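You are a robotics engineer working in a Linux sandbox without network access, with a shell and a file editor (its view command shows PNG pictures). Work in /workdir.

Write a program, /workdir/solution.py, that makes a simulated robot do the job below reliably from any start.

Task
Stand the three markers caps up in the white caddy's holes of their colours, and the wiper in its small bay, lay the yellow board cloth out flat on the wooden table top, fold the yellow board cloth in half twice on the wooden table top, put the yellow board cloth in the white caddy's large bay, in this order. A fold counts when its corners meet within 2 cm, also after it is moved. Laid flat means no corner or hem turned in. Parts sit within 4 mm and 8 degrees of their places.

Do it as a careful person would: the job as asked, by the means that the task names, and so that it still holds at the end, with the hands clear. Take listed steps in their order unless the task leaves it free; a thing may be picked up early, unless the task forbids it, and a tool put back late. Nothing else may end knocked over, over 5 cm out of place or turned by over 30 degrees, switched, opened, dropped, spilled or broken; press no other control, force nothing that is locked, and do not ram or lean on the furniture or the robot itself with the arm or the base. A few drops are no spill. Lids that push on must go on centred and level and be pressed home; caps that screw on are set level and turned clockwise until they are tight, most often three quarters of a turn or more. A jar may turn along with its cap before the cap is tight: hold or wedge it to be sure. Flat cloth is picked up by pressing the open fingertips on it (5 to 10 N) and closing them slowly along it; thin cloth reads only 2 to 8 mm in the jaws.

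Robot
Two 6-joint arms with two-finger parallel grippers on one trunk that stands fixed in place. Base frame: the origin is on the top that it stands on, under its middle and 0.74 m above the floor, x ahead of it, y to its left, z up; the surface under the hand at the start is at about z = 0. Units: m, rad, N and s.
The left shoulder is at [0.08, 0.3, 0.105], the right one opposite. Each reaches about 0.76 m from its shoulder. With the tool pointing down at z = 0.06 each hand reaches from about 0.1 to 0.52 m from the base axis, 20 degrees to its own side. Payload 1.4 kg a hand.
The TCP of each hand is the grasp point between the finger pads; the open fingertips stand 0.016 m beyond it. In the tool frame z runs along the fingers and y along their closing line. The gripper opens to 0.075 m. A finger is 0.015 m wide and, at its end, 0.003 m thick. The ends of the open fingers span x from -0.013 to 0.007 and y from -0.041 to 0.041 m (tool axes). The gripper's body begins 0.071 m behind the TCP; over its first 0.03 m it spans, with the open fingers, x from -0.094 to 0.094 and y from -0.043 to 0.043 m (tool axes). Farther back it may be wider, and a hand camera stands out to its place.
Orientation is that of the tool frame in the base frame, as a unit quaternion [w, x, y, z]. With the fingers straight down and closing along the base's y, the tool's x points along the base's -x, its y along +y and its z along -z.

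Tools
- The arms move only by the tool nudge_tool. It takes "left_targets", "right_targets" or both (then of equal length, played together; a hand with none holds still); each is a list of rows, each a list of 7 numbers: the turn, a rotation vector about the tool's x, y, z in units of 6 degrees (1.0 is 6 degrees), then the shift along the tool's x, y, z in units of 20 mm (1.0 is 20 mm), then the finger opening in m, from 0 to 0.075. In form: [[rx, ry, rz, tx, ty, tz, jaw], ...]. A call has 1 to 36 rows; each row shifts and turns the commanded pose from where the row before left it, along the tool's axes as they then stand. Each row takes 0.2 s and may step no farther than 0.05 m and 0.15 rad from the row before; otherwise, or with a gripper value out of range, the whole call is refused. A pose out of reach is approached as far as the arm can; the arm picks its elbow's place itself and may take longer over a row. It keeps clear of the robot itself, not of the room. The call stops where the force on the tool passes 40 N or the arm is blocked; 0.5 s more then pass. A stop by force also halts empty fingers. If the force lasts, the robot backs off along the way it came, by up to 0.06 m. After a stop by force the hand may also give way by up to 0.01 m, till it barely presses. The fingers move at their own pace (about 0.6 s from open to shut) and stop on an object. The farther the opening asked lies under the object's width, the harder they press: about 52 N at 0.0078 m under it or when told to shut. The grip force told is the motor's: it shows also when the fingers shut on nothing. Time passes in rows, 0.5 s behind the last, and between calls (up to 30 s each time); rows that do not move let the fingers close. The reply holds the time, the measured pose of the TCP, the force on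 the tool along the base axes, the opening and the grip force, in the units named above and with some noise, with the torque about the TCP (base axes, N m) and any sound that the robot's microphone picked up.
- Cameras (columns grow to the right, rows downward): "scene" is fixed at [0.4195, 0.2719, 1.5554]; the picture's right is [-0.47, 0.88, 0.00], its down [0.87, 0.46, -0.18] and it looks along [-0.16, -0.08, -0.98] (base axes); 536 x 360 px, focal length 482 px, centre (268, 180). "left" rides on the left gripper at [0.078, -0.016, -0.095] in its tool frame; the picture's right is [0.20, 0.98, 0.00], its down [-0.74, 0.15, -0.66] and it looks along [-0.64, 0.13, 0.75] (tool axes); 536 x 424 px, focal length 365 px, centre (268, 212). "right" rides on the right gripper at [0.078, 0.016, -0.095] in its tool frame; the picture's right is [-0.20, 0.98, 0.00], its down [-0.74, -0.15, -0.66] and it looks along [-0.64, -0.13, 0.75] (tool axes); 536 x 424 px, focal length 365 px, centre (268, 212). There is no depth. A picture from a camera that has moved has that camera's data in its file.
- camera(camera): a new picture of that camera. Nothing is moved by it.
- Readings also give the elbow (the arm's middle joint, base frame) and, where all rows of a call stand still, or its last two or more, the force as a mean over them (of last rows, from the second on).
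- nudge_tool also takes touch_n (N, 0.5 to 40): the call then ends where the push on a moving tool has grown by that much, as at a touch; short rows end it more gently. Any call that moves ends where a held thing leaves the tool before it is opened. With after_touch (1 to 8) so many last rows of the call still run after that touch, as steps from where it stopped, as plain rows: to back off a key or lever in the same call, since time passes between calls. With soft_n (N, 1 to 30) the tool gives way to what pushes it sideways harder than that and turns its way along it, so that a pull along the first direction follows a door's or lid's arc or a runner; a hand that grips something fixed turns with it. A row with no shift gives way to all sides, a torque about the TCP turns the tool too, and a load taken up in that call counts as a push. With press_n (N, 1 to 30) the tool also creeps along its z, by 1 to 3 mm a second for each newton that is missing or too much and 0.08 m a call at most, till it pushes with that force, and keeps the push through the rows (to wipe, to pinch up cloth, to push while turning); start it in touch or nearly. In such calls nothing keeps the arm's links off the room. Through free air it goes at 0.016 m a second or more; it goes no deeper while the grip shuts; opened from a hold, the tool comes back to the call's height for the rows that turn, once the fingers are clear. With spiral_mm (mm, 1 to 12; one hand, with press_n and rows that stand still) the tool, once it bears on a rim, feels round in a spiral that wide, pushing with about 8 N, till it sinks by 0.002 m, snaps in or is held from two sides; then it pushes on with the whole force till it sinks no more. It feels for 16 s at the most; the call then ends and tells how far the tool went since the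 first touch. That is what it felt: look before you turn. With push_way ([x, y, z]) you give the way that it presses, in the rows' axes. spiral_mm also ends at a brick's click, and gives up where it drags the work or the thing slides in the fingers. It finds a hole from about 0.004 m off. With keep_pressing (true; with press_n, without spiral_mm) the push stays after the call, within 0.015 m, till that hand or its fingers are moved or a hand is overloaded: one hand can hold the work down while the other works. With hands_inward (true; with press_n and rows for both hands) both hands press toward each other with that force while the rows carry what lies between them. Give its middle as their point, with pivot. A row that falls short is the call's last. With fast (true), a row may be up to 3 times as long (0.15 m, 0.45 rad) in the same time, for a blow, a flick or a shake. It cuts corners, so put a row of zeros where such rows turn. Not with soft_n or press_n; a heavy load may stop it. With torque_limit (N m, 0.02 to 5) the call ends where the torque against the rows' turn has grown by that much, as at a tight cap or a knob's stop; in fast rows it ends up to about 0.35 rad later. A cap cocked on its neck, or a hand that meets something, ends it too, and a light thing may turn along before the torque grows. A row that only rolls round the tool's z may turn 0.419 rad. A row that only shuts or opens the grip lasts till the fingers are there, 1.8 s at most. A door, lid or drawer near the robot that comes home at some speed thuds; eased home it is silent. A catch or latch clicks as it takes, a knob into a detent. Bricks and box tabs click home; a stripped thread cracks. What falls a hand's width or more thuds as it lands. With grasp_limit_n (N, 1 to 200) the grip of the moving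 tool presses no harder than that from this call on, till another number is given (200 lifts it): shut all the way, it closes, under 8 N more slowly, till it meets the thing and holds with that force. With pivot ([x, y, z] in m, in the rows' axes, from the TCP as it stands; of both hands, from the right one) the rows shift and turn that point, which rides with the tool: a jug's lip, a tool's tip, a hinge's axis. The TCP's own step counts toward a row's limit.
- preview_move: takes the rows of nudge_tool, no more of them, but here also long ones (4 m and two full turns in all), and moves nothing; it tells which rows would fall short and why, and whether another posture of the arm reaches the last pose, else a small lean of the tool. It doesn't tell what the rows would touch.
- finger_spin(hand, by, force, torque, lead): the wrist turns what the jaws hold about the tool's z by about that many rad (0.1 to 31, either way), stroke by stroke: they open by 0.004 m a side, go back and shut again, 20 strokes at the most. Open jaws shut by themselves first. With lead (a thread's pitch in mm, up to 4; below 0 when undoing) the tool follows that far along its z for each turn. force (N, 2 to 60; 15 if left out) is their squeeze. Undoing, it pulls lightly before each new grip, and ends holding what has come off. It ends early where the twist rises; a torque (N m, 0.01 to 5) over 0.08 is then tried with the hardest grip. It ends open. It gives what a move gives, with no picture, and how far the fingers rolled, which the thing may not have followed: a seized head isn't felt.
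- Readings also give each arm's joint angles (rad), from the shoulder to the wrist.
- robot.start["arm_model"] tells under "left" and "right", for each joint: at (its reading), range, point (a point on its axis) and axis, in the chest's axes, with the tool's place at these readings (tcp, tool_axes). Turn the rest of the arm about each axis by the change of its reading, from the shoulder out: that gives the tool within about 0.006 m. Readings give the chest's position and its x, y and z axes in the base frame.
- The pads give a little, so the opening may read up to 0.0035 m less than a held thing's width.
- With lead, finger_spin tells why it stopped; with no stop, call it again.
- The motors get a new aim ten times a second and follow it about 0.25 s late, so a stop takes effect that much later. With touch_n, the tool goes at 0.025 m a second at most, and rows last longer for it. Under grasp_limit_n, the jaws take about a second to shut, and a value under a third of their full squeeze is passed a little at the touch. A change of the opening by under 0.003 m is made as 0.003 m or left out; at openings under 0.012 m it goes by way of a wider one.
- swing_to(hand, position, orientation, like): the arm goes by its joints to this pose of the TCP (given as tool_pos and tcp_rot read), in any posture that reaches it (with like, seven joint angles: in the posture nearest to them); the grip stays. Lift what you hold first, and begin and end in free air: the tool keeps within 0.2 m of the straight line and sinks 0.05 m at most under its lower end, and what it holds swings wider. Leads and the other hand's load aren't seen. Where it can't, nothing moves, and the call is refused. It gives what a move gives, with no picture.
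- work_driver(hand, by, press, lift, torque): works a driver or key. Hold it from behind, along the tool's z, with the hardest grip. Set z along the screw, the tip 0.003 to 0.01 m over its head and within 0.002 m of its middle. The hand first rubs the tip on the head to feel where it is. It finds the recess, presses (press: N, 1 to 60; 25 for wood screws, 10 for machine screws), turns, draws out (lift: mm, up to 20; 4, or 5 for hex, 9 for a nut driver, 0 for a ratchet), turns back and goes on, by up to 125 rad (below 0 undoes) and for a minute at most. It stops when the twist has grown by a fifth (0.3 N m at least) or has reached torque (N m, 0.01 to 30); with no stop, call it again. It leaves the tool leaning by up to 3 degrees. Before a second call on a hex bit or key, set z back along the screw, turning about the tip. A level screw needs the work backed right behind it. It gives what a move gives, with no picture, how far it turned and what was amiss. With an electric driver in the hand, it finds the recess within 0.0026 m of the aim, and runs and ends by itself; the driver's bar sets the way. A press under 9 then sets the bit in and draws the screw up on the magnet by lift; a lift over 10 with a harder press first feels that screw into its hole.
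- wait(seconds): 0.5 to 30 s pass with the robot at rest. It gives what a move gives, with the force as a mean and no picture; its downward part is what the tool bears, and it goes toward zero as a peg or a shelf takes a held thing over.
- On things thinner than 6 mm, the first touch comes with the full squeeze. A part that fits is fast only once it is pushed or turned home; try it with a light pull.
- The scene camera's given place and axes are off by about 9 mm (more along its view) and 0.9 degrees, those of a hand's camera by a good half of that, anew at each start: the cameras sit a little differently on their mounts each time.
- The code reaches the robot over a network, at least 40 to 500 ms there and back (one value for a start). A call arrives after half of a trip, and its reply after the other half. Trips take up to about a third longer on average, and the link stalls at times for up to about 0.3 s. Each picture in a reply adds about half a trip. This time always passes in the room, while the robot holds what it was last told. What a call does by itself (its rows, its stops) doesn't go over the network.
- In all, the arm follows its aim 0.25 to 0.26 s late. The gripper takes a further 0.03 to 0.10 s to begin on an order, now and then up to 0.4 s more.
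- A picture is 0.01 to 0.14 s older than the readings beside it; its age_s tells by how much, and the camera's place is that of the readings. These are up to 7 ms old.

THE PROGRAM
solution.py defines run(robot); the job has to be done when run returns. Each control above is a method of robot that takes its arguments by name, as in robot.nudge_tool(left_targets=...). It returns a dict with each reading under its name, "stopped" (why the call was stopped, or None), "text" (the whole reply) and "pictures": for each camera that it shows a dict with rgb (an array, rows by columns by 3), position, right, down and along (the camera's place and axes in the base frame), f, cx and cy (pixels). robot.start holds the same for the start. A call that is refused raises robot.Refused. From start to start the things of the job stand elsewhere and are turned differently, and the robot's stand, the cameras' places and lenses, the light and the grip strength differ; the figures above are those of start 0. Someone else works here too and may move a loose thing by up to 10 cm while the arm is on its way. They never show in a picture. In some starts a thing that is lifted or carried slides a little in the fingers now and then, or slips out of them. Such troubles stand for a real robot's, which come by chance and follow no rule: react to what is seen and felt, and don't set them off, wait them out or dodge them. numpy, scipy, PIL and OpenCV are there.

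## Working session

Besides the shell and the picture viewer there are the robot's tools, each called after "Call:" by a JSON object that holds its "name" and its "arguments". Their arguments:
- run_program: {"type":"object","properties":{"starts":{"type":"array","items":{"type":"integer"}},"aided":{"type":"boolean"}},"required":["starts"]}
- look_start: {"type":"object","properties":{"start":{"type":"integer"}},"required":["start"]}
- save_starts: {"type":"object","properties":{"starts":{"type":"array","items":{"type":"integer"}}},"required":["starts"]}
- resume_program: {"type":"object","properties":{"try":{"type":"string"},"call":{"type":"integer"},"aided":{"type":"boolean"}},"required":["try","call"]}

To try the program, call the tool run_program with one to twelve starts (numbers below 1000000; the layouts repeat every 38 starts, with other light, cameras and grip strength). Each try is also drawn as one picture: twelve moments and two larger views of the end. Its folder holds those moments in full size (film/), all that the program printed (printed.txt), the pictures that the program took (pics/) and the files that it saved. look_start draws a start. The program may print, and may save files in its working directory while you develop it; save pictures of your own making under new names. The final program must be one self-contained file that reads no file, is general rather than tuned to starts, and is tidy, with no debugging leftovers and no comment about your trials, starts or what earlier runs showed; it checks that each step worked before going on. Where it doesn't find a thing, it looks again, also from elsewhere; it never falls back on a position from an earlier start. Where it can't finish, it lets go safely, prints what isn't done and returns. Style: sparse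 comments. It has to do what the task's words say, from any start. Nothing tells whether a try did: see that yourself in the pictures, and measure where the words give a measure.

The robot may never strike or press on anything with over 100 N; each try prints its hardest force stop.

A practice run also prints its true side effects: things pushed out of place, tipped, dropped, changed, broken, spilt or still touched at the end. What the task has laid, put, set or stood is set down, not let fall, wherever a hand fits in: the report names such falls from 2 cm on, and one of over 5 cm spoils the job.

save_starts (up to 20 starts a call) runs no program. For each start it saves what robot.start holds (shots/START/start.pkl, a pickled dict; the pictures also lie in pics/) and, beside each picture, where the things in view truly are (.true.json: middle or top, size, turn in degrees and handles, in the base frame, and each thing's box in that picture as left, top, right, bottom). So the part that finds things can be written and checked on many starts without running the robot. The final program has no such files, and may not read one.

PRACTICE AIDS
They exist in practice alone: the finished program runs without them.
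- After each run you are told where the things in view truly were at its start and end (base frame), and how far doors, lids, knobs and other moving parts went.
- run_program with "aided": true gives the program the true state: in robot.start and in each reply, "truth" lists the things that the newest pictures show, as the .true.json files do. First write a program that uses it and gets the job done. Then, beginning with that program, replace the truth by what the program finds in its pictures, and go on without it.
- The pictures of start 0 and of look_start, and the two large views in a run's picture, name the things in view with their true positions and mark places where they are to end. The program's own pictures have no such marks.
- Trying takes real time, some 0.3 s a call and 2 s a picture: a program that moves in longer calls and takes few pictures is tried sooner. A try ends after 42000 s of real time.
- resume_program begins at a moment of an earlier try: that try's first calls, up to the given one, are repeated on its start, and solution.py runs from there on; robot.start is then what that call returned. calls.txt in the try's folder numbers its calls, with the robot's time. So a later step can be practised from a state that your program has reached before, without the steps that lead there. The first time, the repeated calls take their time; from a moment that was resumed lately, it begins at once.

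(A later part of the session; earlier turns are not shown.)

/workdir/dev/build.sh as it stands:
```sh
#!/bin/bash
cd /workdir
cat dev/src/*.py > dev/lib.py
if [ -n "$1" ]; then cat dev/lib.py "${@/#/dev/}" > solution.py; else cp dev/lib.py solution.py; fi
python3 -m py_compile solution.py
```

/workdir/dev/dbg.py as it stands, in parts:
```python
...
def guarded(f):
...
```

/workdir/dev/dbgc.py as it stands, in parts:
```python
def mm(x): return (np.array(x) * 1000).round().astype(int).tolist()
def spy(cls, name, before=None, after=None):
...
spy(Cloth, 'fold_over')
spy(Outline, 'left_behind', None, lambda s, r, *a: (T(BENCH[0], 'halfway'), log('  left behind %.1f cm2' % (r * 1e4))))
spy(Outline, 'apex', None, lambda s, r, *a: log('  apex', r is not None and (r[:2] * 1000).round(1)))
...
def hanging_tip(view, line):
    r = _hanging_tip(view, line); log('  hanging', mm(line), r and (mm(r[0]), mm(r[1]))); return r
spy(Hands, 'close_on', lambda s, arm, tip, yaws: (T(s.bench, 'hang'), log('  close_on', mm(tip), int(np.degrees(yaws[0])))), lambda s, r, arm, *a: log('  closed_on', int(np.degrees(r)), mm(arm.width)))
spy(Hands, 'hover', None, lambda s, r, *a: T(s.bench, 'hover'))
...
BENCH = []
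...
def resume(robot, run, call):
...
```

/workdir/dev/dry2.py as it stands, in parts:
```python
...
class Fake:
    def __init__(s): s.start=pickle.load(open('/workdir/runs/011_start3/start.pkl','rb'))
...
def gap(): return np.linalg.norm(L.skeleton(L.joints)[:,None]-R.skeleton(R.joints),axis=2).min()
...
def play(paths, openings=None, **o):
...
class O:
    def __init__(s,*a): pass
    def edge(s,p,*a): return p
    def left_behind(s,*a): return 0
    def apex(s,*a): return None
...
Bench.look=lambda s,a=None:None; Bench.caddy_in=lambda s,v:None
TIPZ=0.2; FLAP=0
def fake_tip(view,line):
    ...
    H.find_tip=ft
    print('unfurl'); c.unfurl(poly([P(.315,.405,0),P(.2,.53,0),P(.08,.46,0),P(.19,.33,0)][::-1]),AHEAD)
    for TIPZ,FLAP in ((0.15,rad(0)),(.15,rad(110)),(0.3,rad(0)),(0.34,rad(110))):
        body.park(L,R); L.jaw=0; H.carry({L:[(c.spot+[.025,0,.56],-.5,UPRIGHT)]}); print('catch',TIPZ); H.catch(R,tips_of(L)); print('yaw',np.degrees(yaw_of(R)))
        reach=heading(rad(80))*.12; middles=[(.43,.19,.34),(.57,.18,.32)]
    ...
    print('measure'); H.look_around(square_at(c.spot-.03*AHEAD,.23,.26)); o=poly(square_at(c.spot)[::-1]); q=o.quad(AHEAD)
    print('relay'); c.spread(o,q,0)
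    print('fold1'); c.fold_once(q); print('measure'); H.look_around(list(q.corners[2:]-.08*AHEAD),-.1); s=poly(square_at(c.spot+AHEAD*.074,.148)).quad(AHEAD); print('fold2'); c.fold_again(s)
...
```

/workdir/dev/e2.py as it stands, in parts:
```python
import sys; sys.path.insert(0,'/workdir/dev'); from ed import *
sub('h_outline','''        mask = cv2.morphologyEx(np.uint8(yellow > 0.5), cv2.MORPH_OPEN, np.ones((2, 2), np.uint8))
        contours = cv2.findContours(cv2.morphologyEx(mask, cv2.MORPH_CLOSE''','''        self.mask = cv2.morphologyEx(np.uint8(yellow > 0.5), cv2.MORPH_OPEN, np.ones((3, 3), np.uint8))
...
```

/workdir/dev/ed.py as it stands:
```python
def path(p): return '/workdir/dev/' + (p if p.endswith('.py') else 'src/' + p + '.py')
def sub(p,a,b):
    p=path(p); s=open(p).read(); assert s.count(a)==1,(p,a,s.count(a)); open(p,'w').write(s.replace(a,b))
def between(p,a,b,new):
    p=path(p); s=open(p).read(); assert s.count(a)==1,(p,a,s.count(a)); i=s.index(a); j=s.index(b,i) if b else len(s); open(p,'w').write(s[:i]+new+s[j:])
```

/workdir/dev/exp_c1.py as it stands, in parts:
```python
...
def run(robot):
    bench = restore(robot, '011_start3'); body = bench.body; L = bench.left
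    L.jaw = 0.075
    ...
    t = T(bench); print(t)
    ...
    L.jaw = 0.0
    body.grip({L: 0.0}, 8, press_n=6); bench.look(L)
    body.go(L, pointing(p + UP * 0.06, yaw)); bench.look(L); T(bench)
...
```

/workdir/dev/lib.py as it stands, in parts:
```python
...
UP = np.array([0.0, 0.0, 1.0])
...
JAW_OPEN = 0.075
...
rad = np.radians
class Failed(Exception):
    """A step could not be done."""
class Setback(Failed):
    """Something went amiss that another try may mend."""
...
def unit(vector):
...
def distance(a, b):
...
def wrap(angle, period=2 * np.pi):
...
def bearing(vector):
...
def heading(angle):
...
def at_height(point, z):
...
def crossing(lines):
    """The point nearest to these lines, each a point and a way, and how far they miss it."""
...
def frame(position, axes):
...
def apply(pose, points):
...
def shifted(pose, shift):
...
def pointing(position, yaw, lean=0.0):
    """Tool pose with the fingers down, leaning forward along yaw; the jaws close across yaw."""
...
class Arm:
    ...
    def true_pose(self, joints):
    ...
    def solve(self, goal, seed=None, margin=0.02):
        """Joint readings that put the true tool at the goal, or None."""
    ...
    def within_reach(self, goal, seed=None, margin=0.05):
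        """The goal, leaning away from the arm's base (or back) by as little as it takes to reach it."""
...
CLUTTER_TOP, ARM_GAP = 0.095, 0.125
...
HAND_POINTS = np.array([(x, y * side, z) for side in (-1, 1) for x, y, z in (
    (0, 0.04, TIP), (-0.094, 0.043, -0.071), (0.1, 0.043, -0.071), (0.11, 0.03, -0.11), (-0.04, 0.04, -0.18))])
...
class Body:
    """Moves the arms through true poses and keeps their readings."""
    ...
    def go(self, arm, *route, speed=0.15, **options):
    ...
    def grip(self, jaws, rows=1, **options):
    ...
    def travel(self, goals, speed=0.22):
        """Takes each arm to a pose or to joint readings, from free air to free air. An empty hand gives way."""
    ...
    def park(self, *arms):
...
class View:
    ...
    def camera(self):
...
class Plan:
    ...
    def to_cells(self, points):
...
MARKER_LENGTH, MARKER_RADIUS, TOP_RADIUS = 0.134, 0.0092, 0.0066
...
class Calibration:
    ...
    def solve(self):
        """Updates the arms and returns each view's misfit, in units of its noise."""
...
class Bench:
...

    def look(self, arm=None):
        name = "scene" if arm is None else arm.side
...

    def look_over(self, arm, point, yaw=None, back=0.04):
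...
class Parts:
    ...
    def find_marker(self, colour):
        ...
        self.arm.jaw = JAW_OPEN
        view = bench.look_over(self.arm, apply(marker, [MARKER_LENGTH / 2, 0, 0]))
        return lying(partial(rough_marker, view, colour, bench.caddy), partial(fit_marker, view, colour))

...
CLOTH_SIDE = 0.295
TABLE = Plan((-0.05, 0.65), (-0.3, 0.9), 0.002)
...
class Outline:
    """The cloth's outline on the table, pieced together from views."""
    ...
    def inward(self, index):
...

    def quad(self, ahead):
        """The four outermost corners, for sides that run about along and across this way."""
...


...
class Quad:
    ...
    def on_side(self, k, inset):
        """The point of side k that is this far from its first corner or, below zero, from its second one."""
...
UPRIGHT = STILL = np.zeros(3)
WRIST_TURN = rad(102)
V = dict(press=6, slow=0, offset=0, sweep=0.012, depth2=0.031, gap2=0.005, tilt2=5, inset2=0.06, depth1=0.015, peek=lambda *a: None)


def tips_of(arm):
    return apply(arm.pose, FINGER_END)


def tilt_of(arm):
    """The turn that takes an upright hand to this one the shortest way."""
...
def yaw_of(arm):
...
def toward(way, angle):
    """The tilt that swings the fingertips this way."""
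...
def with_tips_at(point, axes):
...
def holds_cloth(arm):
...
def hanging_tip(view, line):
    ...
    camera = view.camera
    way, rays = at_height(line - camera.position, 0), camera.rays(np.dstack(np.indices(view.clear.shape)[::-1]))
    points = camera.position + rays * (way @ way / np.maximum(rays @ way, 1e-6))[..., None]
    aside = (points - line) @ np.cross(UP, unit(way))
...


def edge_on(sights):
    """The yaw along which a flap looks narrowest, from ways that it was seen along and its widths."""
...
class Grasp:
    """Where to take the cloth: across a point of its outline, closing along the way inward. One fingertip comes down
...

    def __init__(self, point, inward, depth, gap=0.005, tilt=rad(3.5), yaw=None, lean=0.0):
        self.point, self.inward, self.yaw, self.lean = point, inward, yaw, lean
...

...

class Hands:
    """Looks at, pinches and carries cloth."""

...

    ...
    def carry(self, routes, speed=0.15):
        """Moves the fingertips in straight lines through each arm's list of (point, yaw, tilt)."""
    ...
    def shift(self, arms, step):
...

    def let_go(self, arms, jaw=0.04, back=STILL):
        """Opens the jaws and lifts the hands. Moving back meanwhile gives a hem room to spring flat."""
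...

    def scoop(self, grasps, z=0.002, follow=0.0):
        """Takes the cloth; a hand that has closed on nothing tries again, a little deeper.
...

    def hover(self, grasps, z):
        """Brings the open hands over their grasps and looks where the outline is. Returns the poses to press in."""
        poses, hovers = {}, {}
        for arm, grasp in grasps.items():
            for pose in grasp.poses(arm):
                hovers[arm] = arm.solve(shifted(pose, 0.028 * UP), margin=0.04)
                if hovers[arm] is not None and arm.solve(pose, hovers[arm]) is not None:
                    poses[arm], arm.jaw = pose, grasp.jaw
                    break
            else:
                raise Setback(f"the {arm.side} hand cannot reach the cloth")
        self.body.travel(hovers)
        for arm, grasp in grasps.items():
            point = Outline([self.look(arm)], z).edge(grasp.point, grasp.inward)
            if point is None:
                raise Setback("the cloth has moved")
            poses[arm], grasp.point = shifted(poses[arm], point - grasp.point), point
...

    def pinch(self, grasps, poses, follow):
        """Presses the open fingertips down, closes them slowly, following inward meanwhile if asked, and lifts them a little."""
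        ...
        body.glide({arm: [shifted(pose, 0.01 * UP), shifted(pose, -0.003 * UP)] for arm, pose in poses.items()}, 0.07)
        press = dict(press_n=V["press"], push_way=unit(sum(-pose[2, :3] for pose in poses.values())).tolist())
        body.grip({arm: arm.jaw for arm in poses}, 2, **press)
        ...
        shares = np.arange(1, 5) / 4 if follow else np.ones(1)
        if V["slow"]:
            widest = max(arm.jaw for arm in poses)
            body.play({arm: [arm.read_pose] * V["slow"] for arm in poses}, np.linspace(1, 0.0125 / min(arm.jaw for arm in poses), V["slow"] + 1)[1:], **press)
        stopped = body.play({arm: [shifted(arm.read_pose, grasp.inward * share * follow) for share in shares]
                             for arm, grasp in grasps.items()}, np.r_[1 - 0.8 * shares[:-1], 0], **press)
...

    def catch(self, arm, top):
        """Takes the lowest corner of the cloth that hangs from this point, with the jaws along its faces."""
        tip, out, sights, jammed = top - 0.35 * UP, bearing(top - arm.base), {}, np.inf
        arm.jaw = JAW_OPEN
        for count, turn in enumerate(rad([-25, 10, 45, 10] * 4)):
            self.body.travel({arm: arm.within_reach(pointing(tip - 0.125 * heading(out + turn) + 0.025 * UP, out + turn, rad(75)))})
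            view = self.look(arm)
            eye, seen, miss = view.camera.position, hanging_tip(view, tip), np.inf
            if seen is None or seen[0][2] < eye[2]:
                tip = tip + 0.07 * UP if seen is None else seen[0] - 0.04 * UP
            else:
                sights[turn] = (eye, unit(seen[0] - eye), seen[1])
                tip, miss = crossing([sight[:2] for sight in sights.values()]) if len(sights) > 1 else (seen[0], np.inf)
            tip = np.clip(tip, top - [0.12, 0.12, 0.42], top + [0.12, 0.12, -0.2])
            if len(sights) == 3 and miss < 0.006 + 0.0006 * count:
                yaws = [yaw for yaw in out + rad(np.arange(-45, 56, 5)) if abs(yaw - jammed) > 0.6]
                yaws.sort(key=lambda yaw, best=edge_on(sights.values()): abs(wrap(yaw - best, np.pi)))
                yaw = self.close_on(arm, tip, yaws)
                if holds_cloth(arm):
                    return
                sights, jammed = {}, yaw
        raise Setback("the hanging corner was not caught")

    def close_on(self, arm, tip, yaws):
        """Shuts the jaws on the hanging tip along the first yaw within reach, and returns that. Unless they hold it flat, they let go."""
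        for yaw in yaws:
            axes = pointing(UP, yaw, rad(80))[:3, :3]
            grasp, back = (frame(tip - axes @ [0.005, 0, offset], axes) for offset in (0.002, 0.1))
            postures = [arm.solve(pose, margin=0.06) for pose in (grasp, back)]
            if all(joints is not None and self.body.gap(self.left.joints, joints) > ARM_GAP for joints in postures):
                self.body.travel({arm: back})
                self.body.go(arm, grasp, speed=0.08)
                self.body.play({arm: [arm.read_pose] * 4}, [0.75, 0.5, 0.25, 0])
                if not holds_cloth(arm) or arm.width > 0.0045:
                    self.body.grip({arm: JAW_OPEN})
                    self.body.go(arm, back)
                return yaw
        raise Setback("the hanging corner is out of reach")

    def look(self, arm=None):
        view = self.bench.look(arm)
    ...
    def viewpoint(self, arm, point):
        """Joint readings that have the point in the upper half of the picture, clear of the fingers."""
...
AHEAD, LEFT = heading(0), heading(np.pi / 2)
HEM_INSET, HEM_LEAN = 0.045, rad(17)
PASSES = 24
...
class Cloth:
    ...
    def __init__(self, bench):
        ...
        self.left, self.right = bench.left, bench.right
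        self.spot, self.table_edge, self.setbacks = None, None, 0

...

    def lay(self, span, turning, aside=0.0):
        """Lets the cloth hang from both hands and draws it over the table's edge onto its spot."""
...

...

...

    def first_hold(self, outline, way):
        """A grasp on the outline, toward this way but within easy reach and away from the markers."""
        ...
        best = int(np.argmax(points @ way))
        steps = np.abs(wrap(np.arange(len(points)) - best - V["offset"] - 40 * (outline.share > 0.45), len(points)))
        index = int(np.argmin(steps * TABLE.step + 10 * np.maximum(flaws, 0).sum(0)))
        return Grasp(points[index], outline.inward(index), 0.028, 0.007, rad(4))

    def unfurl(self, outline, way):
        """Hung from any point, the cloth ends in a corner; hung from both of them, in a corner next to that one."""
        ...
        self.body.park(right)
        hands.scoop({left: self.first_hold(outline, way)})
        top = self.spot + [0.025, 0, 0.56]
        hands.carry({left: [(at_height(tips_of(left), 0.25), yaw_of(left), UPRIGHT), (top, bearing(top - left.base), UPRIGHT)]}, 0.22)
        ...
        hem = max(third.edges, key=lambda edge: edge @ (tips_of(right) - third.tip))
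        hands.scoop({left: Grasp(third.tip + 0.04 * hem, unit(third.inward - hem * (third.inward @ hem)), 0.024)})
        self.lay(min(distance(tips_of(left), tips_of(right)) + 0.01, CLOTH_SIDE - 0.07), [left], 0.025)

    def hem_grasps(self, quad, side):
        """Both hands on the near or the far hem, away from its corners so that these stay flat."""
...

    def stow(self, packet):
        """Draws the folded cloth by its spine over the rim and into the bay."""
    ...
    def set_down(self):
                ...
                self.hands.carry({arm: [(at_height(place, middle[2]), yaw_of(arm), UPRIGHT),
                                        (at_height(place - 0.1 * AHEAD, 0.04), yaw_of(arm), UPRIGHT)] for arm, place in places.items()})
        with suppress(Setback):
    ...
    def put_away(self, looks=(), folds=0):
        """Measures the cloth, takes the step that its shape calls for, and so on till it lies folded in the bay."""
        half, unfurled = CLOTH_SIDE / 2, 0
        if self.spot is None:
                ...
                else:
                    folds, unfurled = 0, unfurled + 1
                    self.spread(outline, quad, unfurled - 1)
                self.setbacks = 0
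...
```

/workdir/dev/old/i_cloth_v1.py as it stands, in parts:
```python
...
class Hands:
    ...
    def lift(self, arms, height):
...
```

```bash
cd /workdir; cat > /tmp/e1.py <<'EOF'
import sys; sys.path.insert(0,'dev')
from ed import *
H,C='i_hands','j_cloth'
between(H,'V = dict(','\n\n\ndef tips_of','BACKED = frame([0, 0, -0.03], np.eye(3))')
sub(H,'''    def __init__(self, point, inward, depth, gap=0.005, tilt=rad(3.5), yaw=None, lean=0.0):''','''    def __init__(self, point, inward, depth=0.021, gap=0.008, tilt=rad(2.8), yaw=None, lean=0.0):''')
sub(H,'''class Hands:
''','''def first_in_reach(arm, poses, margin):
    """The first of these grasps that the hand can hover over, press down in and lift."""
    for pose in poses:
        joints = arm.solve(pose @ BACKED, margin=margin)
        if joints is not None and all(arm.solve(shifted(pose, z * UP), joints, margin) is not None for z in (-0.003, 0.014)):
            return pose
    raise Setback(f"the {arm.side} hand cannot reach the cloth")


class Hands:
''')
between(H,'    def let_go(','    def scoop(','''    def let_go(self, arms, jaw=0.04, aside=STILL):
        """Opens the jaws and lifts the hands. Moving aside meanwhile gives a hem room to spring flat."""
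        if aside.any():
            self.body.grip({arm: 0.013 for arm in arms})
        for arm in arms:
            arm.jaw = jaw
        self.body.play({arm: [shifted(arm.read_pose, aside * share) for share in (0.5, 1, 1)] for arm in arms})
        self.shift(arms, 0.05 * UP + aside)

''')
between(H,'        poses, hovers = {}, {}','    def pinch(','''        for arm, grasp in grasps.items():
            arm.jaw = grasp.jaw
        self.body.travel({arm: first_in_reach(arm, grasp.poses(arm), 0.04) @ BACKED for arm, grasp in grasps.items()})
        poses = {}
        for arm, grasp in grasps.items():
            grasp.point = Outline([self.look(arm)], z).edge(grasp.point, grasp.inward)
            if grasp.point is None:
                raise Setback("the cloth has moved")
            axes = arm.pose[:3, :3]
            poses[arm] = first_in_reach(arm, sorted(grasp.poses(arm), key=lambda pose: distance(pose[:3, :3], axes)), 0.0)
        return poses

''')
sub(H,'press_n=V["press"]','press_n=6')
between(H,'        if V["slow"]:','        stopped = body.play({arm: [shifted(arm.read_pose, grasp.inward','')
between(H,'    def catch(','    def look(self, arm=None)','''    def catch(self, arm, top):
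        """Takes the lowest corner of the cloth that hangs from this point, with the jaws along its faces."""
        tip, out, sights, jammed = top - 0.35 * UP, bearing(top - arm.base), {}, np.inf
        arm.jaw = JAW_OPEN
        for count, turn in enumerate(rad([-25, 10, 45, 10] * 4)):
            self.body.travel({arm: arm.within_reach(pointing(tip - 0.125 * heading(out + turn) + 0.02 * UP, out + turn, rad(80)))})
            view = self.look(arm)
            eye, seen, miss = view.camera.position, hanging_tip(view, tip), np.inf
            if seen is None or seen[0][2] < eye[2]:
                tip = tip + 0.07 * UP if seen is None else seen[0] - 0.04 * UP
            else:
                sights[turn] = (eye, unit(seen[0] - eye), seen[1])
                tip, miss = crossing([sight[:2] for sight in sights.values()]) if len(sights) > 1 else (seen[0], np.inf)
            tip = np.clip(tip, top - [0.08, 0.08, 0.42], top + [0.08, 0.08, -0.2])
            if len(sights) == 3 and miss < 0.006 + 0.0006 * count:
                jammed, sights = self.close_on(arm, tip, edge_on(sights.values()), jammed), {}
                if holds_cloth(arm):
                    return
        raise Setback("the hanging corner was not caught")

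    def close_on(self, arm, tip, best, jammed):
        """Shuts the jaws on the hanging tip, along a yaw near the best one, which it returns. The hand comes from below,
        so that it pushes nothing aside, and lets go unless it holds the tip flat."""
        options = product(bearing(tip - arm.base) + rad(np.arange(-55, 61, 5)), rad([116, 110, 104, 98, 90]))
        for yaw, lean in sorted(options, key=lambda way: abs(wrap(way[0] - best, np.pi)) - 2 * way[1] + (abs(way[0] - jammed) < 0.6)):
            axes = pointing(UP, yaw, lean)[:3, :3]
            grasp = frame(tip - axes @ [0.003, 0, 0], axes)
            back = shifted(grasp, -0.1 * heading(yaw) - 0.015 * UP)
            postures = (arm.solve(pose, margin=0.06) for pose in (grasp, back))
            if apply(back, HAND_POINTS)[:, 2].min() > 0.065 and all(
                    joints is not None and self.body.gap(self.left.joints, joints) > ARM_GAP for joints in postures):
                self.body.travel({arm: back})
                self.body.go(arm, grasp, speed=0.08)
                self.body.play({arm: [arm.read_pose] * 4}, [0.75, 0.5, 0.25, 0])
                if not holds_cloth(arm) or arm.width > 0.0045:
                    self.body.grip({arm: JAW_OPEN})
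                    self.body.go(arm, back)
                return yaw
        raise Setback("the hanging corner is out of reach")

''')

sub(C,'HEM_INSET, HEM_LEAN = 0.045, rad(17)','HEM_INSET, HEM_LEAN, OVERHANG = 0.045, rad(17), 0.022')
sub(C,'self.spot, self.table_edge, self.setbacks = None, None, 0','self.spot, self.table_edge, self.setbacks, self.shares = None, None, 0, []\n        self.sides = cycle(rad([0, -50, 40]))')
between(C,'    def lay(','    def first_hold(','''    def lay(self, span, turning, aside=0.0, draw=0.025):
        """Lets the cloth hang from both hands and draws it over the table's edge onto its spot; from higher up, it comes nearer."""
        hands, left, right, (x, y, _) = self.hands, self.left, self.right, self.spot + aside * LEFT
        start, line = (tips_of(left) + tips_of(right)) / 2, bearing(tips_of(left) - tips_of(right))
        yaws = {arm: yaw_of(arm) + (np.pi / 2 - line) * (arm in turning) for arm in (left, right)}
        out, near = self.table_edge + 0.055, x - CLOTH_SIDE / 2 + 0.018
        span = max(span, 0.175)
        lean = HEM_LEAN + 3.5 * max(0.205 - span, 0)

        def abreast(*middles):
            return {arm: [(middle + sign * LEFT * span / 2, yaws[arm], toward(-sign * LEFT, lean)) for middle in middles]
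                    for arm, sign in ((left, 1), (right, -1))}

        halfway = heading((line + np.pi / 2) / 2) * span / 2
        lifts = {arm: [(at_height(start + sign * halfway, 0.16), yaw_of(arm), toward(-sign * unit(halfway), lean))]
                 for arm, sign in ((left, 1), (right, -1))}
        hands.carry({arm: lifts[arm] + route for arm, route in abreast((0.42, y, 0.34), (out, y, 0.34)).items()}, 0.2)
        hands.carry(abreast((out, y, 0.17), (near + max(0.055 - draw, 0), y, draw), (near, y, 0.012)), 0.2)
        hands.let_go([left, right], 0.034, -0.008 * AHEAD)

''')
sub(C,' - best - V["offset"] - 40',' - best - 40')
sub(C,'0.028, 0.007, rad(4))','0.028, tilt=rad(3.5))')
sub(C,'''    def unfurl(self, outline, way):''','''    def unfurl(self, outline):''')
sub(C,'self.first_hold(outline, way)','self.first_hold(outline, heading(next(self.sides)))')
sub(C,'[0.025, 0, 0.56]','[0.025, 0, 0.6]')
sub(C,'''(third.inward @ hem)), 0.024)})''','''(third.inward @ hem)))})''')
sub(C,'[left], 0.025)','[left], 0.015, 0.09)')
between(C,'    def hem_grasps(','    def stow(','''    def hem_grasps(self, quad, side, *how):
        """Both hands on the near or the far hem, away from its corners so that these stay flat."""
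        return {arm: Grasp(quad.on_side(side, sign * HEM_INSET), quad.inward[side], *how, yaw=bearing(sign * quad.along[side]), lean=HEM_LEAN)
                for arm, sign in ((self.left, 1 - side), (self.right, side - 1))}

    def spread(self, outline, quad):
        """Lays the cloth anew from its better hem or, if it is bunched or that doesn't help, from scratch."""
        flaws = {side: abs(quad.lengths[side] - CLOTH_SIDE) + quad.dents[side] + 0.01 * (side == 0) for side in (0, 2)}
        side = sorted(flaws, key=flaws.get)[self.setbacks // 2 % 2]
        needed = min(self.shares[-1] + 0.03, 0.9) if self.shares else 0.52
        if quad.share > needed and flaws[side] < 0.07 and self.setbacks < 4 and len(self.shares) < 5:
            self.hands.scoop(self.hem_grasps(quad, side))
            self.lay(max(distance(tips_of(self.left), tips_of(self.right)), min(quad.lengths[side], CLOTH_SIDE) - 2 * HEM_INSET),
                     [self.left, self.right])
            self.shares.append(quad.share)
        else:
            self.shares = []
            self.unfurl(outline)

    def fold_over(self, quad, side, grasps, z):
        """Lays this side on the opposite one. The hem comes to lie beyond the fingertips, which stop short by that."""
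        hands, way, along = self.hands, unit(quad.inward[side] - quad.inward[side - 2]), quad.along[side]
        before = hands.scoop(grasps, z)
        insets = {arm: min((grasp.point - quad.corners[[side, side - 3]]) @ along, key=abs) for arm, grasp in grasps.items()}
        ends = {arm: quad.on_side(side - 2, -inset) - way * OVERHANG for arm, inset in insets.items()}
        yaws = {arm: yaw_of(arm) for arm in grasps}

        def swing(*places):
            hands.carry({arm: [(grasp.point + (ends[arm] - grasp.point) * share + height * UP, yaws[arm],
                                toward(along * np.sign(insets[arm]), grasp.lean)) for share, height in places]
                         for arm, grasp in grasps.items()}, 0.13)

        swing((0.12, 0.04), (0.25, 0.072))
        lifted = Outline([hands.look()], z)
        for arm, inset in insets.items():
            old, new = (outline.apex(way - along * np.sign(inset)) for outline in (before, lifted))
            ends[arm] += new - old if old is not None and new is not None and distance(old, new) < 0.05 else -0.012 * way
        swing((0.5, 0.1))
        if len(grasps) == 1 and Outline([hands.look()], z).cover(quad, side, 0.055) > 0.15:
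            swing((0.27, 0.07), (0.1, 0.03), (0.06, 0.011))
            hands.let_go(list(grasps), aside=-0.012 * way)
            raise Setback("a layer was left behind")
        swing((0.72, 0.078))
        swing((0.95, 0.033), (1.0, 0.011))
        swing((1.0, 0.011))
        hands.let_go(list(grasps), aside=0.012 * way)

    def fold_once(self, quad):
        """Lays the near half on the far half."""
        self.shares = []
        self.fold_over(quad, 0, self.hem_grasps(quad, 0, 0.016, 0.007), 0.002)

    def fold_again(self, strip):
        """Lays the left half on the right half."""
        self.body.park(self.right)
        self.fold_over(strip, 3, {self.left: Grasp(strip.on_side(3, 0.058), strip.inward[3], 0.023, tilt=rad(4.7))}, 0.004)

''')
sub(C,'''(at_height(place - 0.1 * AHEAD, 0.04), yaw_of(arm), UPRIGHT)] for arm, place in places.items()})''','''([max(place[0] - 0.1, 0.21), place[1], 0.04], yaw_of(arm), UPRIGHT)] for arm, place in places.items()})''')
sub(C,'half, unfurled = CLOTH_SIDE / 2, 0','half = CLOTH_SIDE / 2')
sub(C,'''                    folds, unfurled = 0, unfurled + 1
                    self.spread(outline, quad, unfurled - 1)''','''                    folds = 0
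                    self.spread(outline, quad)''')
between('h_outline','    def left_behind(','    def quad(','''    def cover(self, quad, side, width):
        """How much of the band along this side of the quad is covered."""
        ends = quad.corners[[side, side - 3]]
        band = np.zeros_like(self.mask)
        cv2.fillPoly(band, [np.int32(TABLE.to_cells(np.r_[ends, ends[::-1] + width * quad.inward[side]]))], 1)
        return np.sum(band * self.mask) / band.sum()

''')
sub('g_parts','view = bench.look_over(self.arm, apply(marker, [MARKER_LENGTH / 2, 0, 0]))','view = bench.look_over(self.arm, apply(marker, [MARKER_LENGTH / 2, 0, 0]), back=0.06)')
sub('dbgc.py',"spy(Outline, 'left_behind', None, lambda s, r, *a: (T(BENCH[0], 'halfway'), log('  left behind %.1f cm2' % (r * 1e4))))","spy(Outline, 'cover', None, lambda s, r, *a: (T(BENCH[0], 'halfway'), log('  cover %.2f' % r)))")
sub('dbgc.py',"lambda s, arm, tip, yaws: (T(s.bench, 'hang'), log('  close_on', mm(tip), int(np.degrees(yaws[0])))), lambda s, r, arm, *a: log('  closed_on', int(np.degrees(r)), mm(arm.width)))","lambda s, arm, tip, best, jam: (T(s.bench, 'hang'), log('  close_on', mm(tip), int(np.degrees(best)))), lambda s, r, arm, *a: log('  closed_on', int(np.degrees(r)), 'lean', int(np.degrees(np.linalg.norm(tilt_of(arm)))), mm(arm.width)))")
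sub('dry2.py','def left_behind(s,*a)','def cover(s,*a)')
sub('dry2.py','[::-1]),AHEAD)\n    for TIPZ','[::-1]))\n    for TIPZ')
sub('dry2.py','c.spread(o,q,0)','c.spread(o,q)')
sub('dry2.py','[.025,0,.56]','[.025,0,.6]')
sub('dry2.py','((0.15,rad(0)),(.15,rad(110)),(0.3,rad(0)),(0.34,rad(110)))','((0.19,rad(0)),(.24,rad(110)),(0.3,rad(0)),(0.38,rad(110)))')
sub('dry2.py','TIPZ=0.2;','TIPZ=0.24;')
EOF
python3 /tmp/e1.py && dev/build.sh && python3 dev/dry2.py 2>&1 | grep -v "tip px" | cut -c1-190 | head -120
```

```text
  rows 8 gap 0.562 self 0.093 ('l', [201, 441, 123], [-44, -16, 114, 70, 89, 0], 11) ('r', [259, -282, 123], [4, -16, 114, 70, 89, 0], 11)
  rows 10 gap 0.228 self 0.097 ('l', [393, 201, 108], [16, 27, 69, 82, 89, 0], 0) ('r', [278, -75, 108], [45, 19, 81, 78, 89, 0], 0)
unfurl
  rows 7 gap 0.248 self 0.093 ('r', [259, -282, 123], [4, -16, 114, 70, 89, 0], 11)
  rows 16 gap 0.497 self 0.143 ('l', [306, 406, 31], [-29, 10, 111, 61, 92, 52], 3)
  rows 4 gap 0.594 self 0.212 ('l', [305, 406, -1], [-29, 12, 116, 53, 92, 51], 3)
  rows 2 gap 0.595 self 0.214 ('l', [305, 406, -1], [-29, 12, 116, 53, 92, 51], 3)
  rows 1 gap 0.595 self 0.214 ('l', [305, 406, -1], [-29, 12, 116, 53, 92, 51], 3)
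  rows 3 gap 0.594 self 0.206 ('l', [298, 407, 32], [-30, 9, 112, 61, 92, 51], 3)
  rows 24 gap 0.474 self 0.175 ('l', [357, 122, 599], [30, 0, 27, 54, 90, 0], 97)
  rows 13 gap 0.252 self 0.098 ('r', [262, 67, 264], [79, -12, 116, 1, 138, 11], 79)
  rows 6 gap 0.254 self 0.278 ('r', [321, 32, 254], [43, -18, 124, -4, 68, -3], 80)
  rows 6 gap 0.290 self 0.286 ('r', [386, 23, 254], [23, 12, 88, 25, 16, -35], 80)
  rows 15 gap 0.231 self 0.326 ('r', [288, 103, 228], [81, 14, 129, -82, 148, -24], 103)
  rows 8 gap 0.244 self 0.329 ('r', [382, 137, 243], [68, 21, 113, -66, 137, -15], 103)
  rows 4 gap 0.245 self 0.364 ('r', [382, 137, 243], [68, 21, 113, -66, 137, -15], 103)
  rows 17 gap 0.195 self 0.160 ('l', [596, 329, 319], [-2, 31, 31, 59, 90, -2], 57) ('r', [543, 34, 319], [33, 41, 19, 58, 74, -43], 62)
  rows 15 gap 0.270 self 0.089 ('l', [249, 349, 29], [-11, -3, 126, 57, 89, -11], 0) ('r', [196, 54, 29], [70, 11, 110, 32, 90, -9], 25)
  rows 3 gap 0.270 self 0.089 ('l', [249, 349, 29], [-11, -3, 126, 57, 89, -11], 0)
  rows 3 gap 0.271 self 0.091 ('l', [249, 349, 79], [-11, -6, 117, 69, 89, -11], 0)
  rows 8 gap 0.179 self 0.099 ('l', [386, 166, 108], [22, 29, 67, 83, 89, 0], 0)
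  rows 10 gap 0.112 self 0.143 ('l', [376, 145, 30], [20, 27, 88, 66, 91, 51], 2)
  rows 4 gap 0.128 self 0.248 ('l', [375, 146, -2], [20, 29, 93, 59, 91, 51], 2)
  rows 2 gap 0.128 self 0.255 ('l', [375, 146, -2], [20, 29, 93, 59, 91, 51], 2)
  rows 1 gap 0.128 self 0.255 ('l', [375, 146, -2], [20, 29, 93, 59, 91, 51], 2)
  rows 3 gap 0.127 self 0.243 ('l', [371, 152, 31], [20, 26, 90, 66, 91, 51], 2)
  rows 17 gap 0.126 self 0.170 ('l', [554, 242, 339], [-7, 27, 36, 72, 62, 87], 49) ('r', [554, 31, 339], [32, 33, 35, 44, 74, -45], 67)
  rows 17 gap 0.146 self 0.130 ('l', [203, 242, 11], [-14, -18, 148, 55, 73, 64], 16) ('r', [203, 31, 11], [64, 17, 106, 40, 82, -14], 17)
  rows 1 gap 0.146 self 0.130 ('l', [203, 242, 11], [-14, -18, 148, 55, 73, 64], 16) ('r', [203, 31, 11], [64, 17, 106, 40, 82, -14], 17)
  rows 3 gap 0.145 self 0.122 ('l', [195, 242, 11], [-15, -20, 149, 56, 73, 63], 17) ('r', [195, 31, 11], [65, 16, 107, 40, 83, -13], 17)
  rows 3 gap 0.146 self 0.119 ('l', [187, 242, 61], [-16, -26, 140, 70, 73, 60], 17) ('r', [187, 31, 61], [67, 13, 99, 51, 83, -11], 17)
  rows 13 gap 0.147 self 0.088 ('l', [201, 441, 123], [-44, -16, 114, 70, 90, 0], 11) ('r', [259, -282, 123], [4, -16, 114, 70, 89, 0], 11)
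  rows 21 gap 0.471 self 0.094 ('l', [357, 122, 599], [30, 0, 27, 54, 89, 2], 97)
catch 0.19
  rows 13 gap 0.249 self 0.098 ('r', [262, 67, 264], [79, -12, 116, 1, 138, 11], 79)
  rows 6 gap 0.255 self 0.268 ('r', [321, 32, 194], [43, -16, 136, -19, 68, -3], 80)
  rows 6 gap 0.336 self 0.276 ('r', [386, 23, 204], [23, 12, 99, 14, 16, -35], 80)
  rows 6 gap 0.329 self 0.269 ('r', [321, 32, 204], [43, -17, 135, -17, 68, -3], 80)
  rows 6 gap 0.274 self 0.271 ('r', [272, 77, 204], [77, -7, 126, -14, 136, 10], 80)
  rows 6 gap 0.179 self 0.316 ('r', [284, 125, 174], [84, 22, 111, -43, 169, 0], 89)
  rows 8 gap 0.180 self 0.349 ('r', [383, 133, 189], [71, 26, 101, -38, 156, 0], 90)
  rows 4 gap 0.210 self 0.372 ('r', [383, 133, 189], [71, 26, 101, -38, 156, 0], 90)
yaw 4.513458562821158
  rows 17 gap 0.130 self 0.160 ('l', [590, 298, 319], [0, 28, 36, 57, 89, 0], 57) ('r', [549, 61, 319], [35, 35, 35, 42, 75, -41], 67)
set_down
  rows 20 gap 0.124 self 0.109 ('l', [249, 216, 39], [19, -2, 122, 59, 89, 19], 0) ('r', [216, 27, 39], [66, 31, 80, 68, 89, -19], 0)
  rows 3 gap 0.124 self 0.109 ('l', [249, 216, 39], [19, -2, 122, 59, 89, 19], 0) ('r', [216, 27, 39], [66, 31, 80, 68, 89, -19], 0)
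  rows 3 gap 0.124 self 0.110 ('l', [249, 216, 89], [19, -4, 113, 71, 89, 19], 0) ('r', [216, 27, 89], [66, 30, 69, 79, 89, -19], 0)
  rows 13 gap 0.130 self 0.093 ('l', [201, 441, 123], [-44, -16, 114, 70, 90, 0], 11) ('r', [259, -282, 123], [4, -16, 114, 70, 89, 0], 11)
  rows 21 gap 0.471 self 0.094 ('l', [357, 122, 599], [30, 0, 27, 54, 89, 2], 97)
catch 0.24
  rows 13 gap 0.249 self 0.098 ('r', [262, 67, 264], [79, -12, 116, 1, 138, 11], 79)
  rows 6 gap 0.252 self 0.278 ('r', [321, 32, 254], [43, -19, 124, -4, 68, -3], 80)
  rows 6 gap 0.289 self 0.286 ('r', [386, 23, 254], [23, 12, 88, 25, 16, -35], 80)
  rows 6 gap 0.318 self 0.326 ('r', [367, 47, 228], [27, 14, 129, -82, 31, 24], 103)
  rows 8 gap 0.279 self 0.329 ('r', [368, 147, 243], [40, 21, 113, -66, 42, 15], 103)
  rows 4 gap 0.279 self 0.364 ('r', [368, 147, 243], [40, 21, 113, -66, 42, 15], 103)
yaw 89.51456028514207
  rows 15 gap 0.222 self 0.159 ('l', [590, 298, 319], [0, 28, 36, 57, 89, 0], 57) ('r', [549, 61, 319], [35, 35, 35, 42, 75, -41], 67)
set_down
  rows 20 gap 0.124 self 0.109 ('l', [249, 216, 39], [19, -2, 122, 59, 89, 19], 0) ('r', [216, 27, 39], [66, 31, 80, 68, 89, -19], 0)
  rows 3 gap 0.124 self 0.109 ('l', [249, 216, 39], [19, -2, 122, 59, 89, 19], 0) ('r', [216, 27, 39], [66, 31, 80, 68, 89, -19], 0)
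  rows 3 gap 0.124 self 0.110 ('l', [249, 216, 89], [19, -4, 113, 71, 89, 19], 0) ('r', [216, 27, 89], [66, 30, 69, 79, 89, -19], 0)
  rows 13 gap 0.130 self 0.093 ('l', [201, 441, 123], [-44, -16, 114, 70, 90, 0], 11) ('r', [259, -282, 123], [4, -16, 114, 70, 89, 0], 11)
  rows 21 gap 0.471 self 0.094 ('l', [357, 122, 599], [30, 0, 27, 54, 89, 2], 97)
catch 0.3
  rows 13 gap 0.249 self 0.098 ('r', [262, 67, 264], [79, -12, 116, 1, 138, 11], 79)
  rows 6 gap 0.239 self 0.296 ('r', [321, 32, 314], [43, -17, 110, 8, 68, -3], 80)
  rows 6 gap 0.245 self 0.301 ('r', [386, 23, 314], [23, 14, 71, 40, 16, -35], 80)
  rows 16 gap 0.194 self 0.328 ('r', [287, 103, 290], [81, 11, 124, -84, 146, -32], 109)
  rows 8 gap 0.210 self 0.331 ('r', [382, 136, 305], [68, 19, 108, -66, 135, -21], 109)
  rows 4 gap 0.210 self 0.367 ('r', [382, 136, 305], [68, 19, 108, -66, 135, -21], 109)
yaw 19.512290862946553
  rows 17 gap 0.172 self 0.158 ('l', [590, 298, 319], [0, 28, 36, 57, 89, 0], 57) ('r', [549, 61, 319], [35, 35, 35, 42, 75, -41], 67)
set_down
  rows 20 gap 0.124 self 0.109 ('l', [249, 216, 39], [19, -2, 122, 59, 89, 19], 0) ('r', [216, 27, 39], [66, 31, 80, 68, 89, -19], 0)
  rows 3 gap 0.124 self 0.109 ('l', [249, 216, 39], [19, -2, 122, 59, 89, 19], 0) ('r', [216, 27, 39], [66, 31, 80, 68, 89, -19], 0)
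  rows 3 gap 0.124 self 0.110 ('l', [249, 216, 89], [19, -4, 113, 71, 89, 19], 0) ('r', [216, 27, 89], [66, 30, 69, 79, 89, -19], 0)
  rows 13 gap 0.130 self 0.093 ('l', [201, 441, 123], [-44, -16, 114, 70, 90, 0], 11) ('r', [259, -282, 123], [4, -16, 114, 70, 89, 0], 11)
  rows 21 gap 0.471 self 0.094 ('l', [357, 122, 599], [30, 0, 27, 54, 89, 2], 97)
catch 0.38
  rows 13 gap 0.249 self 0.098 ('r', [262, 67, 264], [79, -12, 116, 1, 138, 11], 79)
  rows 6 gap 0.196 self 0.303 ('r', [321, 32, 394], [43, -11, 86, 26, 68, -3], 80)
  rows 6 gap 0.198 self 0.251 ('r', [386, 23, 394], [23, 31, 24, 70, 16, -35], 80)
  rows 7 gap 0.234 self 0.276 ('r', [367, 46, 372], [27, 8, 115, -79, 37, 39], 115)
  rows 8 gap 0.169 self 0.346 ('r', [368, 146, 386], [40, 16, 98, -62, 47, 26], 115)
  rows 4 gap 0.169 self 0.379 ('r', [368, 146, 386], [40, 16, 98, -62, 47, 26], 115)
yaw 89.51440935685423
  rows 16 gap 0.169 self 0.158 ('l', [590, 298, 319], [0, 28, 36, 57, 89, 0], 57) ('r', [549, 61, 319], [35, 35, 35, 42, 75, -41], 67)
set_down
  rows 20 gap 0.124 self 0.109 ('l', [249, 216, 39], [19, -2, 122, 59, 89, 19], 0) ('r', [216, 27, 39], [66, 31, 80, 68, 89, -19], 0)
  rows 3 gap 0.124 self 0.109 ('l', [249, 216, 39], [19, -2, 122, 59, 89, 19], 0) ('r', [216, 27, 39], [66, 31, 80, 68, 89, -19], 0)
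  rows 3 gap 0.124 self 0.110 ('l', [249, 216, 89], [19, -4, 113, 71, 89, 19], 0) ('r', [216, 27, 89], [66, 30, 69, 79, 89, -19], 0)
measure
  rows 14 gap 0.125 self 0.093 ('l', [257, 251, 108], [26, -12, 115, 76, 90, -69], 0) ('r', [173, -29, 108], [67, 14, 87, 77, 89, 0], 0)
  rows 13 gap 0.155 self 0.139 ('l', [391, 249, 108], [8, 24, 74, 80, 89, 0], 0) ('r', [378, -33, 108], [39, 35, 56, 78, 90, 0], 9)
relay
  rows 15 gap 0.226 self 0.144 ('l', [475, 233, 29], [7, 36, 72, 70, 72, -81], 17) ('r', [475, 8, 28], [34, 63, 25, 81, 71, -53], 21)
  rows 4 gap 0.206 self 0.253 ('l', [473, 224, -2], [9, 37, 78, 63, 72, -80], 17) ('r', [473, 19, -2], [35, 62, 34, 72, 71, -52], 21)
  rows 2 gap 0.206 self 0.270 ('l', [473, 224, -2], [9, 37, 78, 63, 72, -80], 17) ('r', [473, 19, -2], [35, 62, 34, 72, 71, -52], 21)
  rows 1 gap 0.206 self 0.270 ('l', [473, 224, -2], [9, 37, 78, 63, 72, -80], 17) ('r', [473, 19, -2], [35, 62, 34, 72, 71, -52], 21)
  rows 3 gap 0.205 self 0.247 ('l', [466, 224, 31], [9, 34, 75, 69, 72, -80], 17) ('r', [466, 19, 31], [35, 62, 25, 81, 71, -52], 21)
  rows 13 gap 0.207 self 0.242 ('l', [554, 224, 339], [7, 26, 31, 74, 72, -81], 49) ('r', [554, 19, 339], [31, 32, 34, 48, 74, -55], 65)
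  rows 15 gap 0.172 self 0.133 ('l', [203, 224, 11], [25, -25, 145, 52, 74, -63], 17) ('r', [203, 19, 11], [65, 14, 109, 40, 82, -23], 17)
  rows 1 gap 0.172 self 0.133 ('l', [203, 224, 11], [25, -25, 145, 52, 74, -63], 17) ('r', [203, 19, 11], [65, 14, 109, 40, 82, -23], 17)
  rows 3 gap 0.171 self 0.126 ('l', [195, 224, 11], [26, -27, 146, 53, 74, -62], 17) ('r', [195, 19, 11], [66, 13, 110, 39, 83, -22], 17)
  rows 3 gap 0.170 self 0.115 ('l', [187, 224, 61], [27, -31, 136, 66, 74, -60], 17) ('r', [187, 19, 61], [67, 10, 103, 50, 83, -20], 17)
fold1
  rows 5 gap 0.170 self 0.113 ('l', [188, 233, 29], [26, -34, 145, 58, 75, -63], 17) ('r', [188, 10, 29], [68, 9, 112, 41, 86, -21], 17)
  rows 4 gap 0.169 self 0.113 ('l', [189, 224, -2], [29, -31, 151, 48, 76, -60], 17) ('r', [189, 19, -2], [68, 13, 114, 34, 86, -21], 17)
  rows 2 gap 0.169 self 0.119 ('l', [189, 224, -2], [29, -31, 151, 48, 76, -60], 17) ('r', [189, 19, -2], [68, 13, 114, 34, 86, -21], 17)
  rows 1 gap 0.169 self 0.119 ('l', [189, 224, -2], [29, -31, 151, 48, 76, -60], 17) ('r', [189, 19, -2], [68, 13, 114, 34, 86, -21], 17)
  rows 3 gap 0.169 self 0.117 ('l', [196, 224, 31], [27, -31, 143, 57, 76, -61], 17) ('r', [196, 19, 31], [67, 11, 108, 42, 86, -22], 17)
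  rows 4 gap 0.172 self 0.133 ('l', [253, 224, 71], [19, -16, 125, 64, 73, -70], 17) ('r', [253, 19, 71], [58, 16, 92, 55, 81, -31], 17)
  rows 4 gap 0.178 self 0.191 ('l', [315, 224, 99], [14, -2, 108, 70, 73, -75], 17) ('r', [315, 19, 99], [50, 25, 74, 66, 79, -38], 17)
  rows 4 gap 0.183 self 0.240 ('l', [373, 224, 77], [12, 9, 99, 66, 73, -77], 17) ('r', [373, 19, 77], [44, 35, 63, 68, 78, -44], 17)
  rows 5 gap 0.187 self 0.254 ('l', [446, 224, 10], [9, 28, 90, 58, 73, -80], 17) ('r', [446, 19, 10], [38, 52, 49, 66, 76, -50], 17)
  rows 1 gap 0.190 self 0.274 ('l', [446, 224, 10], [9, 28, 90, 58, 73, -80], 17) ('r', [446, 19, 10], [38, 52, 49, 66, 76, -50], 17)
  rows 1 gap 0.190 self 0.274 ('l', [446, 224, 10], [9, 28, 90, 58, 73, -80], 17) ('r', [446, 19, 10], [38, 52, 49, 66, 76, -50], 17)
  rows 3 gap 0.191 self 0.268 ('l', [458, 224, 10], [9, 30, 86, 59, 73, -80], 17) ('r', [458, 19, 10], [38, 56, 42, 70, 76, -51], 17)
```

```bash
cd /workdir; python3 - <<'EOF'
import sys; sys.path.insert(0,'dev')
from ed import *
sub('i_hands','+ 0.02 * UP, out + turn, rad(80)))})','+ 0.025 * UP, out + turn, rad(75)))})')
EOF
cat > dev/exp_s4.py <<'EOF'
import random, os
random.seed(os.urandom(8))
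c = random.choice
PRESSED = {}
_grip = Body.grip
def grip(self, jaws, rows=1, **o):
    r = _grip(self, jaws, rows, **o)
    if 'press_n' in o and min(jaws.values()) > 0: PRESSED.update({a: (a.pose, a.width) for a in jaws})
    return r
Body.grip = grip
_pinch = Hands.pinch
def pinch(self, grasps, poses, follow):
    edges = {a: g.point for a, g in grasps.items()}
    if KIND[0] == 'fold_again': follow = c([0, 0.012])
    _pinch(self, grasps, poses, follow)
    for a, g in grasps.items():
        P, w = PRESSED[a]; y = P[:3, 1] * np.sign(P[:3, 1] @ g.inward); tips = apply(P, FINGER_END)
        log('SCOOP', dict(kind=KIND[0], arm=a.side[0], n=COUNT['call'], depth=mm(g.jaw - g.gap), gap=mm(g.gap), tilt=round(float(np.degrees(g.tilt)), 1), follow=follow,
            io=round(float(g.inward @ unit(g.point - a.base)), 2), lean=int(np.degrees(np.arcsin(abs(P[2, 0])))), true_tilt=round(float(np.degrees(np.arcsin(y[2]))), 1),
            true_gap=round(float((edges[a] - tips) @ g.inward + w / 2) * 1000, 1), z=round(float(tips[2]) * 1000, 1), w=round(a.width * 1000, 1), held=bool(holds_cloth(a))))
Hands.pinch = pinch
KIND = ['job']; LAST = [None]
for _n in ('unfurl', 'spread', 'fold_once', 'fold_again', 'stow', 'set_down'):
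    spy(Cloth, _n, lambda s, *a, _n=_n: (KIND.__setitem__(0, _n), LAST.__setitem__(0, None)), lambda s, r, *a, _n=_n: LAST.__setitem__(0, _n))
def corners(bench):
    t = [t for t in bench.body.truth or [] if 'cloth' in t['name']]
    return np.array(t[0]['own_corners']) if t else None
def after_carry(s, r, routes, *a):
    if KIND[0] in ('fold_once', 'fold_again', 'stow') and all(map(holds_cloth, routes)):
        log('  SWING', KIND[0], [(a.side[0], s.bench.look(a).n, mm(tips_of(a)), mm(list(routes[a][-1][0]))) for a in routes]); S(s.bench, 'swing')
spy(Hands, 'carry', None, after_carry)
def closeups(cloth, points, tag):
    hands, body = cloth.hands, cloth.body
    for p in points:
        for arm in ([cloth.left, cloth.right] if p[1] < 0.08 else [cloth.left]):
            try:
                pose = arm.true_pose(hands.viewpoint(arm, p)); eye = (pose @ arm.mount)[:3, 3]; arm.jaw = JAW_OPEN
                body.travel({arm: shifted(pose, (p - eye) * 0.07 / eye[2])}); log('  CLOSEUP', tag, arm.side[0], hands.look(arm).n); T(cloth.bench, 'closeup')
            except Setback as e: log('  closeup', e)
    body.park(cloth.right)
def drag(cloth, top, bottom, middle, z):
    arm, body = cloth.left, cloth.body; step = at_height(bottom - top, 0); inward = np.sign(middle - top) * [1, 1, 0]
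    how = dict(deep=c([0.003, 0.007, 0.011]), inset=c([0.025, 0.04]), jaw=c([0.004, 0.02])); start = at_height(top + inward * how['inset'], z)
    arm.jaw = how['jaw']; yaw = bearing(start - arm.base)
    pose = arm.within_reach(with_tips_at(start + 0.03 * UP, pointing(UP, yaw)[:3, :3])); axes = pose[:3, :3]
    body.travel({arm: with_tips_at(start + 0.03 * UP, axes)})
    body.go(arm, with_tips_at(start + 0.005 * UP, axes), speed=0.06); p0 = tips_of(arm)
    body.go(arm, with_tips_at(start - how['deep'] * UP, axes), speed=0.04); p1 = tips_of(arm)
    body.play({arm: [shifted(arm.read_pose, step * k - (how['deep'] + p1[2] - z) * UP * 0) for k in (0.25, 0.5, 0.75, 1, 1)]}); p2 = tips_of(arm)
    cloth.hands.look(arm); T(cloth.bench, 'dragging')
    body.play({arm: [shifted(arm.read_pose, k * UP) for k in (0.012, 0.024, 0.04)]})
    cloth.hands.look(arm); now = corners(cloth.bench)
    log('  DRAG', how, 'step', mm(step), 'tips', mm(p0), mm(p1), mm(p2 - p1)); T(cloth.bench, 'dragged')
_measure = Hands.measure
def measure(self, *a):
    cloth = CLOTH[0]; last, LAST[0], KIND[0] = LAST[0], None, 'job'
    if self.body.reply['clock'] > CAP and last not in ('fold_once', 'fold_again', 'stow') or self.body.reply['clock'] > CAP + 150: raise Failed('time')
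    if last in ('fold_once', 'fold_again', 'stow'):
        S(self.bench, 'RESULT ' + last); C = corners(self.bench)
        if C is not None and last == 'stow': closeups(cloth, [], last)
        if C is not None and last == 'fold_again': closeups(cloth, [at_height(C.mean(0), 0) + [-0.015, 0.015, 0]], last)
        if C is not None and last == 'fold_once':
            order = np.argsort(C[:, 1]); middle = C.mean(0) - 0.07 * AHEAD; pairs = [order[:2], order[2:]]
            if np.ptp(C[:, 0]) < 0.06:
                closeups(cloth, [at_height(C[p].mean(0) + 0.015 * np.sign(middle - C[p[0]]), 0) for p in pairs], last)
                for p in pairs:
                    C = corners(self.bench); top, bottom = sorted(C[p], key=lambda q: -NEAR[0][p[int(distance(q, C[p[1]]) == 0)]])
                    if 0.006 < distance(top[:2], bottom[:2]) < 0.045:
                        try: drag(cloth, top, bottom, middle, 0.004)
                        except Setback as e: log('  drag', e)
    return _measure(self, *a)
Hands.measure = measure
NEAR = [None]
spy(Cloth, 'fold_once', lambda s, *a: (S(s.bench, 'FLAT'), NEAR.__setitem__(0, -corners(s.bench)[:, 0])))
CLOTH = []; CAP = 900
spy(Cloth, 'put_away', lambda s, *a: CLOTH.append(s))
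run = guarded(run)
EOF
cat > dev/exp_tmp.py <<'EOF'
def run(robot):
    cloth, args = resume(robot, RUN, CALL); CLOTH.append(cloth); cloth.fold_once(*args); global CAP; CAP = cloth.body.reply['clock']
    cloth.put_away(list(args[0].corners[2:] - 0.08 * AHEAD), 1)
EOF
grep -h "^== fold_once" runs/058_start*/log.txt -H | head; grep -n "blunts" runs/058_start47/log.txt | tail -5 | cut -c1-200
```

```text
runs/058_start46/log.txt:== fold_once call 329 09:29:05
runs/058_start47/log.txt:== fold_once call 434 09:32:33
runs/058_start48/log.txt:== fold_once call 346 09:28:59
runs/058_start48/log.txt:== fold_once call 378 09:32:25
runs/058_start48/log.txt:== fold_once call 411 09:34:43
runs/058_start49/log.txt:== fold_once call 444 09:37:57
runs/058_start53/log.txt:== fold_once call 405 09:26:14
runs/058_start56/log.txt:== fold_once call 437 09:40:03
729:  quad 0.85 [[200, 290], [283, 17], [493, 80], [478, 330]] [285, 220, 251, 281] dents [9, 7, 34, 18] blunts [2, 6, 11, 12] [ 8  0 13  4]
765:  quad 0.97 [[208, 267], [210, -20], [491, -27], [495, 259]] [286, 281, 285, 288] dents [6, 2, 10, 6] blunts [2, 5, 4, 0] [2 1 0 0]
766:  quad 0.97 [[208, 267], [210, -20], [491, -27], [495, 259]] [286, 281, 285, 288] dents [6, 2, 10, 6] blunts [2, 5, 4, 0] [2 1 0 0]
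813:  quad 0.47 [[362, 261], [361, -29], [502, -26], [496, 252]] [290, 141, 278, 134] dents [5, 3, 8, 7] blunts [5, 1, 4, 9] [3 1 0 4]
946:  quad 0.44 [[363, 259], [382, -29], [508, -13], [487, 270]] [289, 127, 283, 125] dents [6, 10, 16, 2] blunts [2, 3, 25, 18] [1 3 2 0]
```

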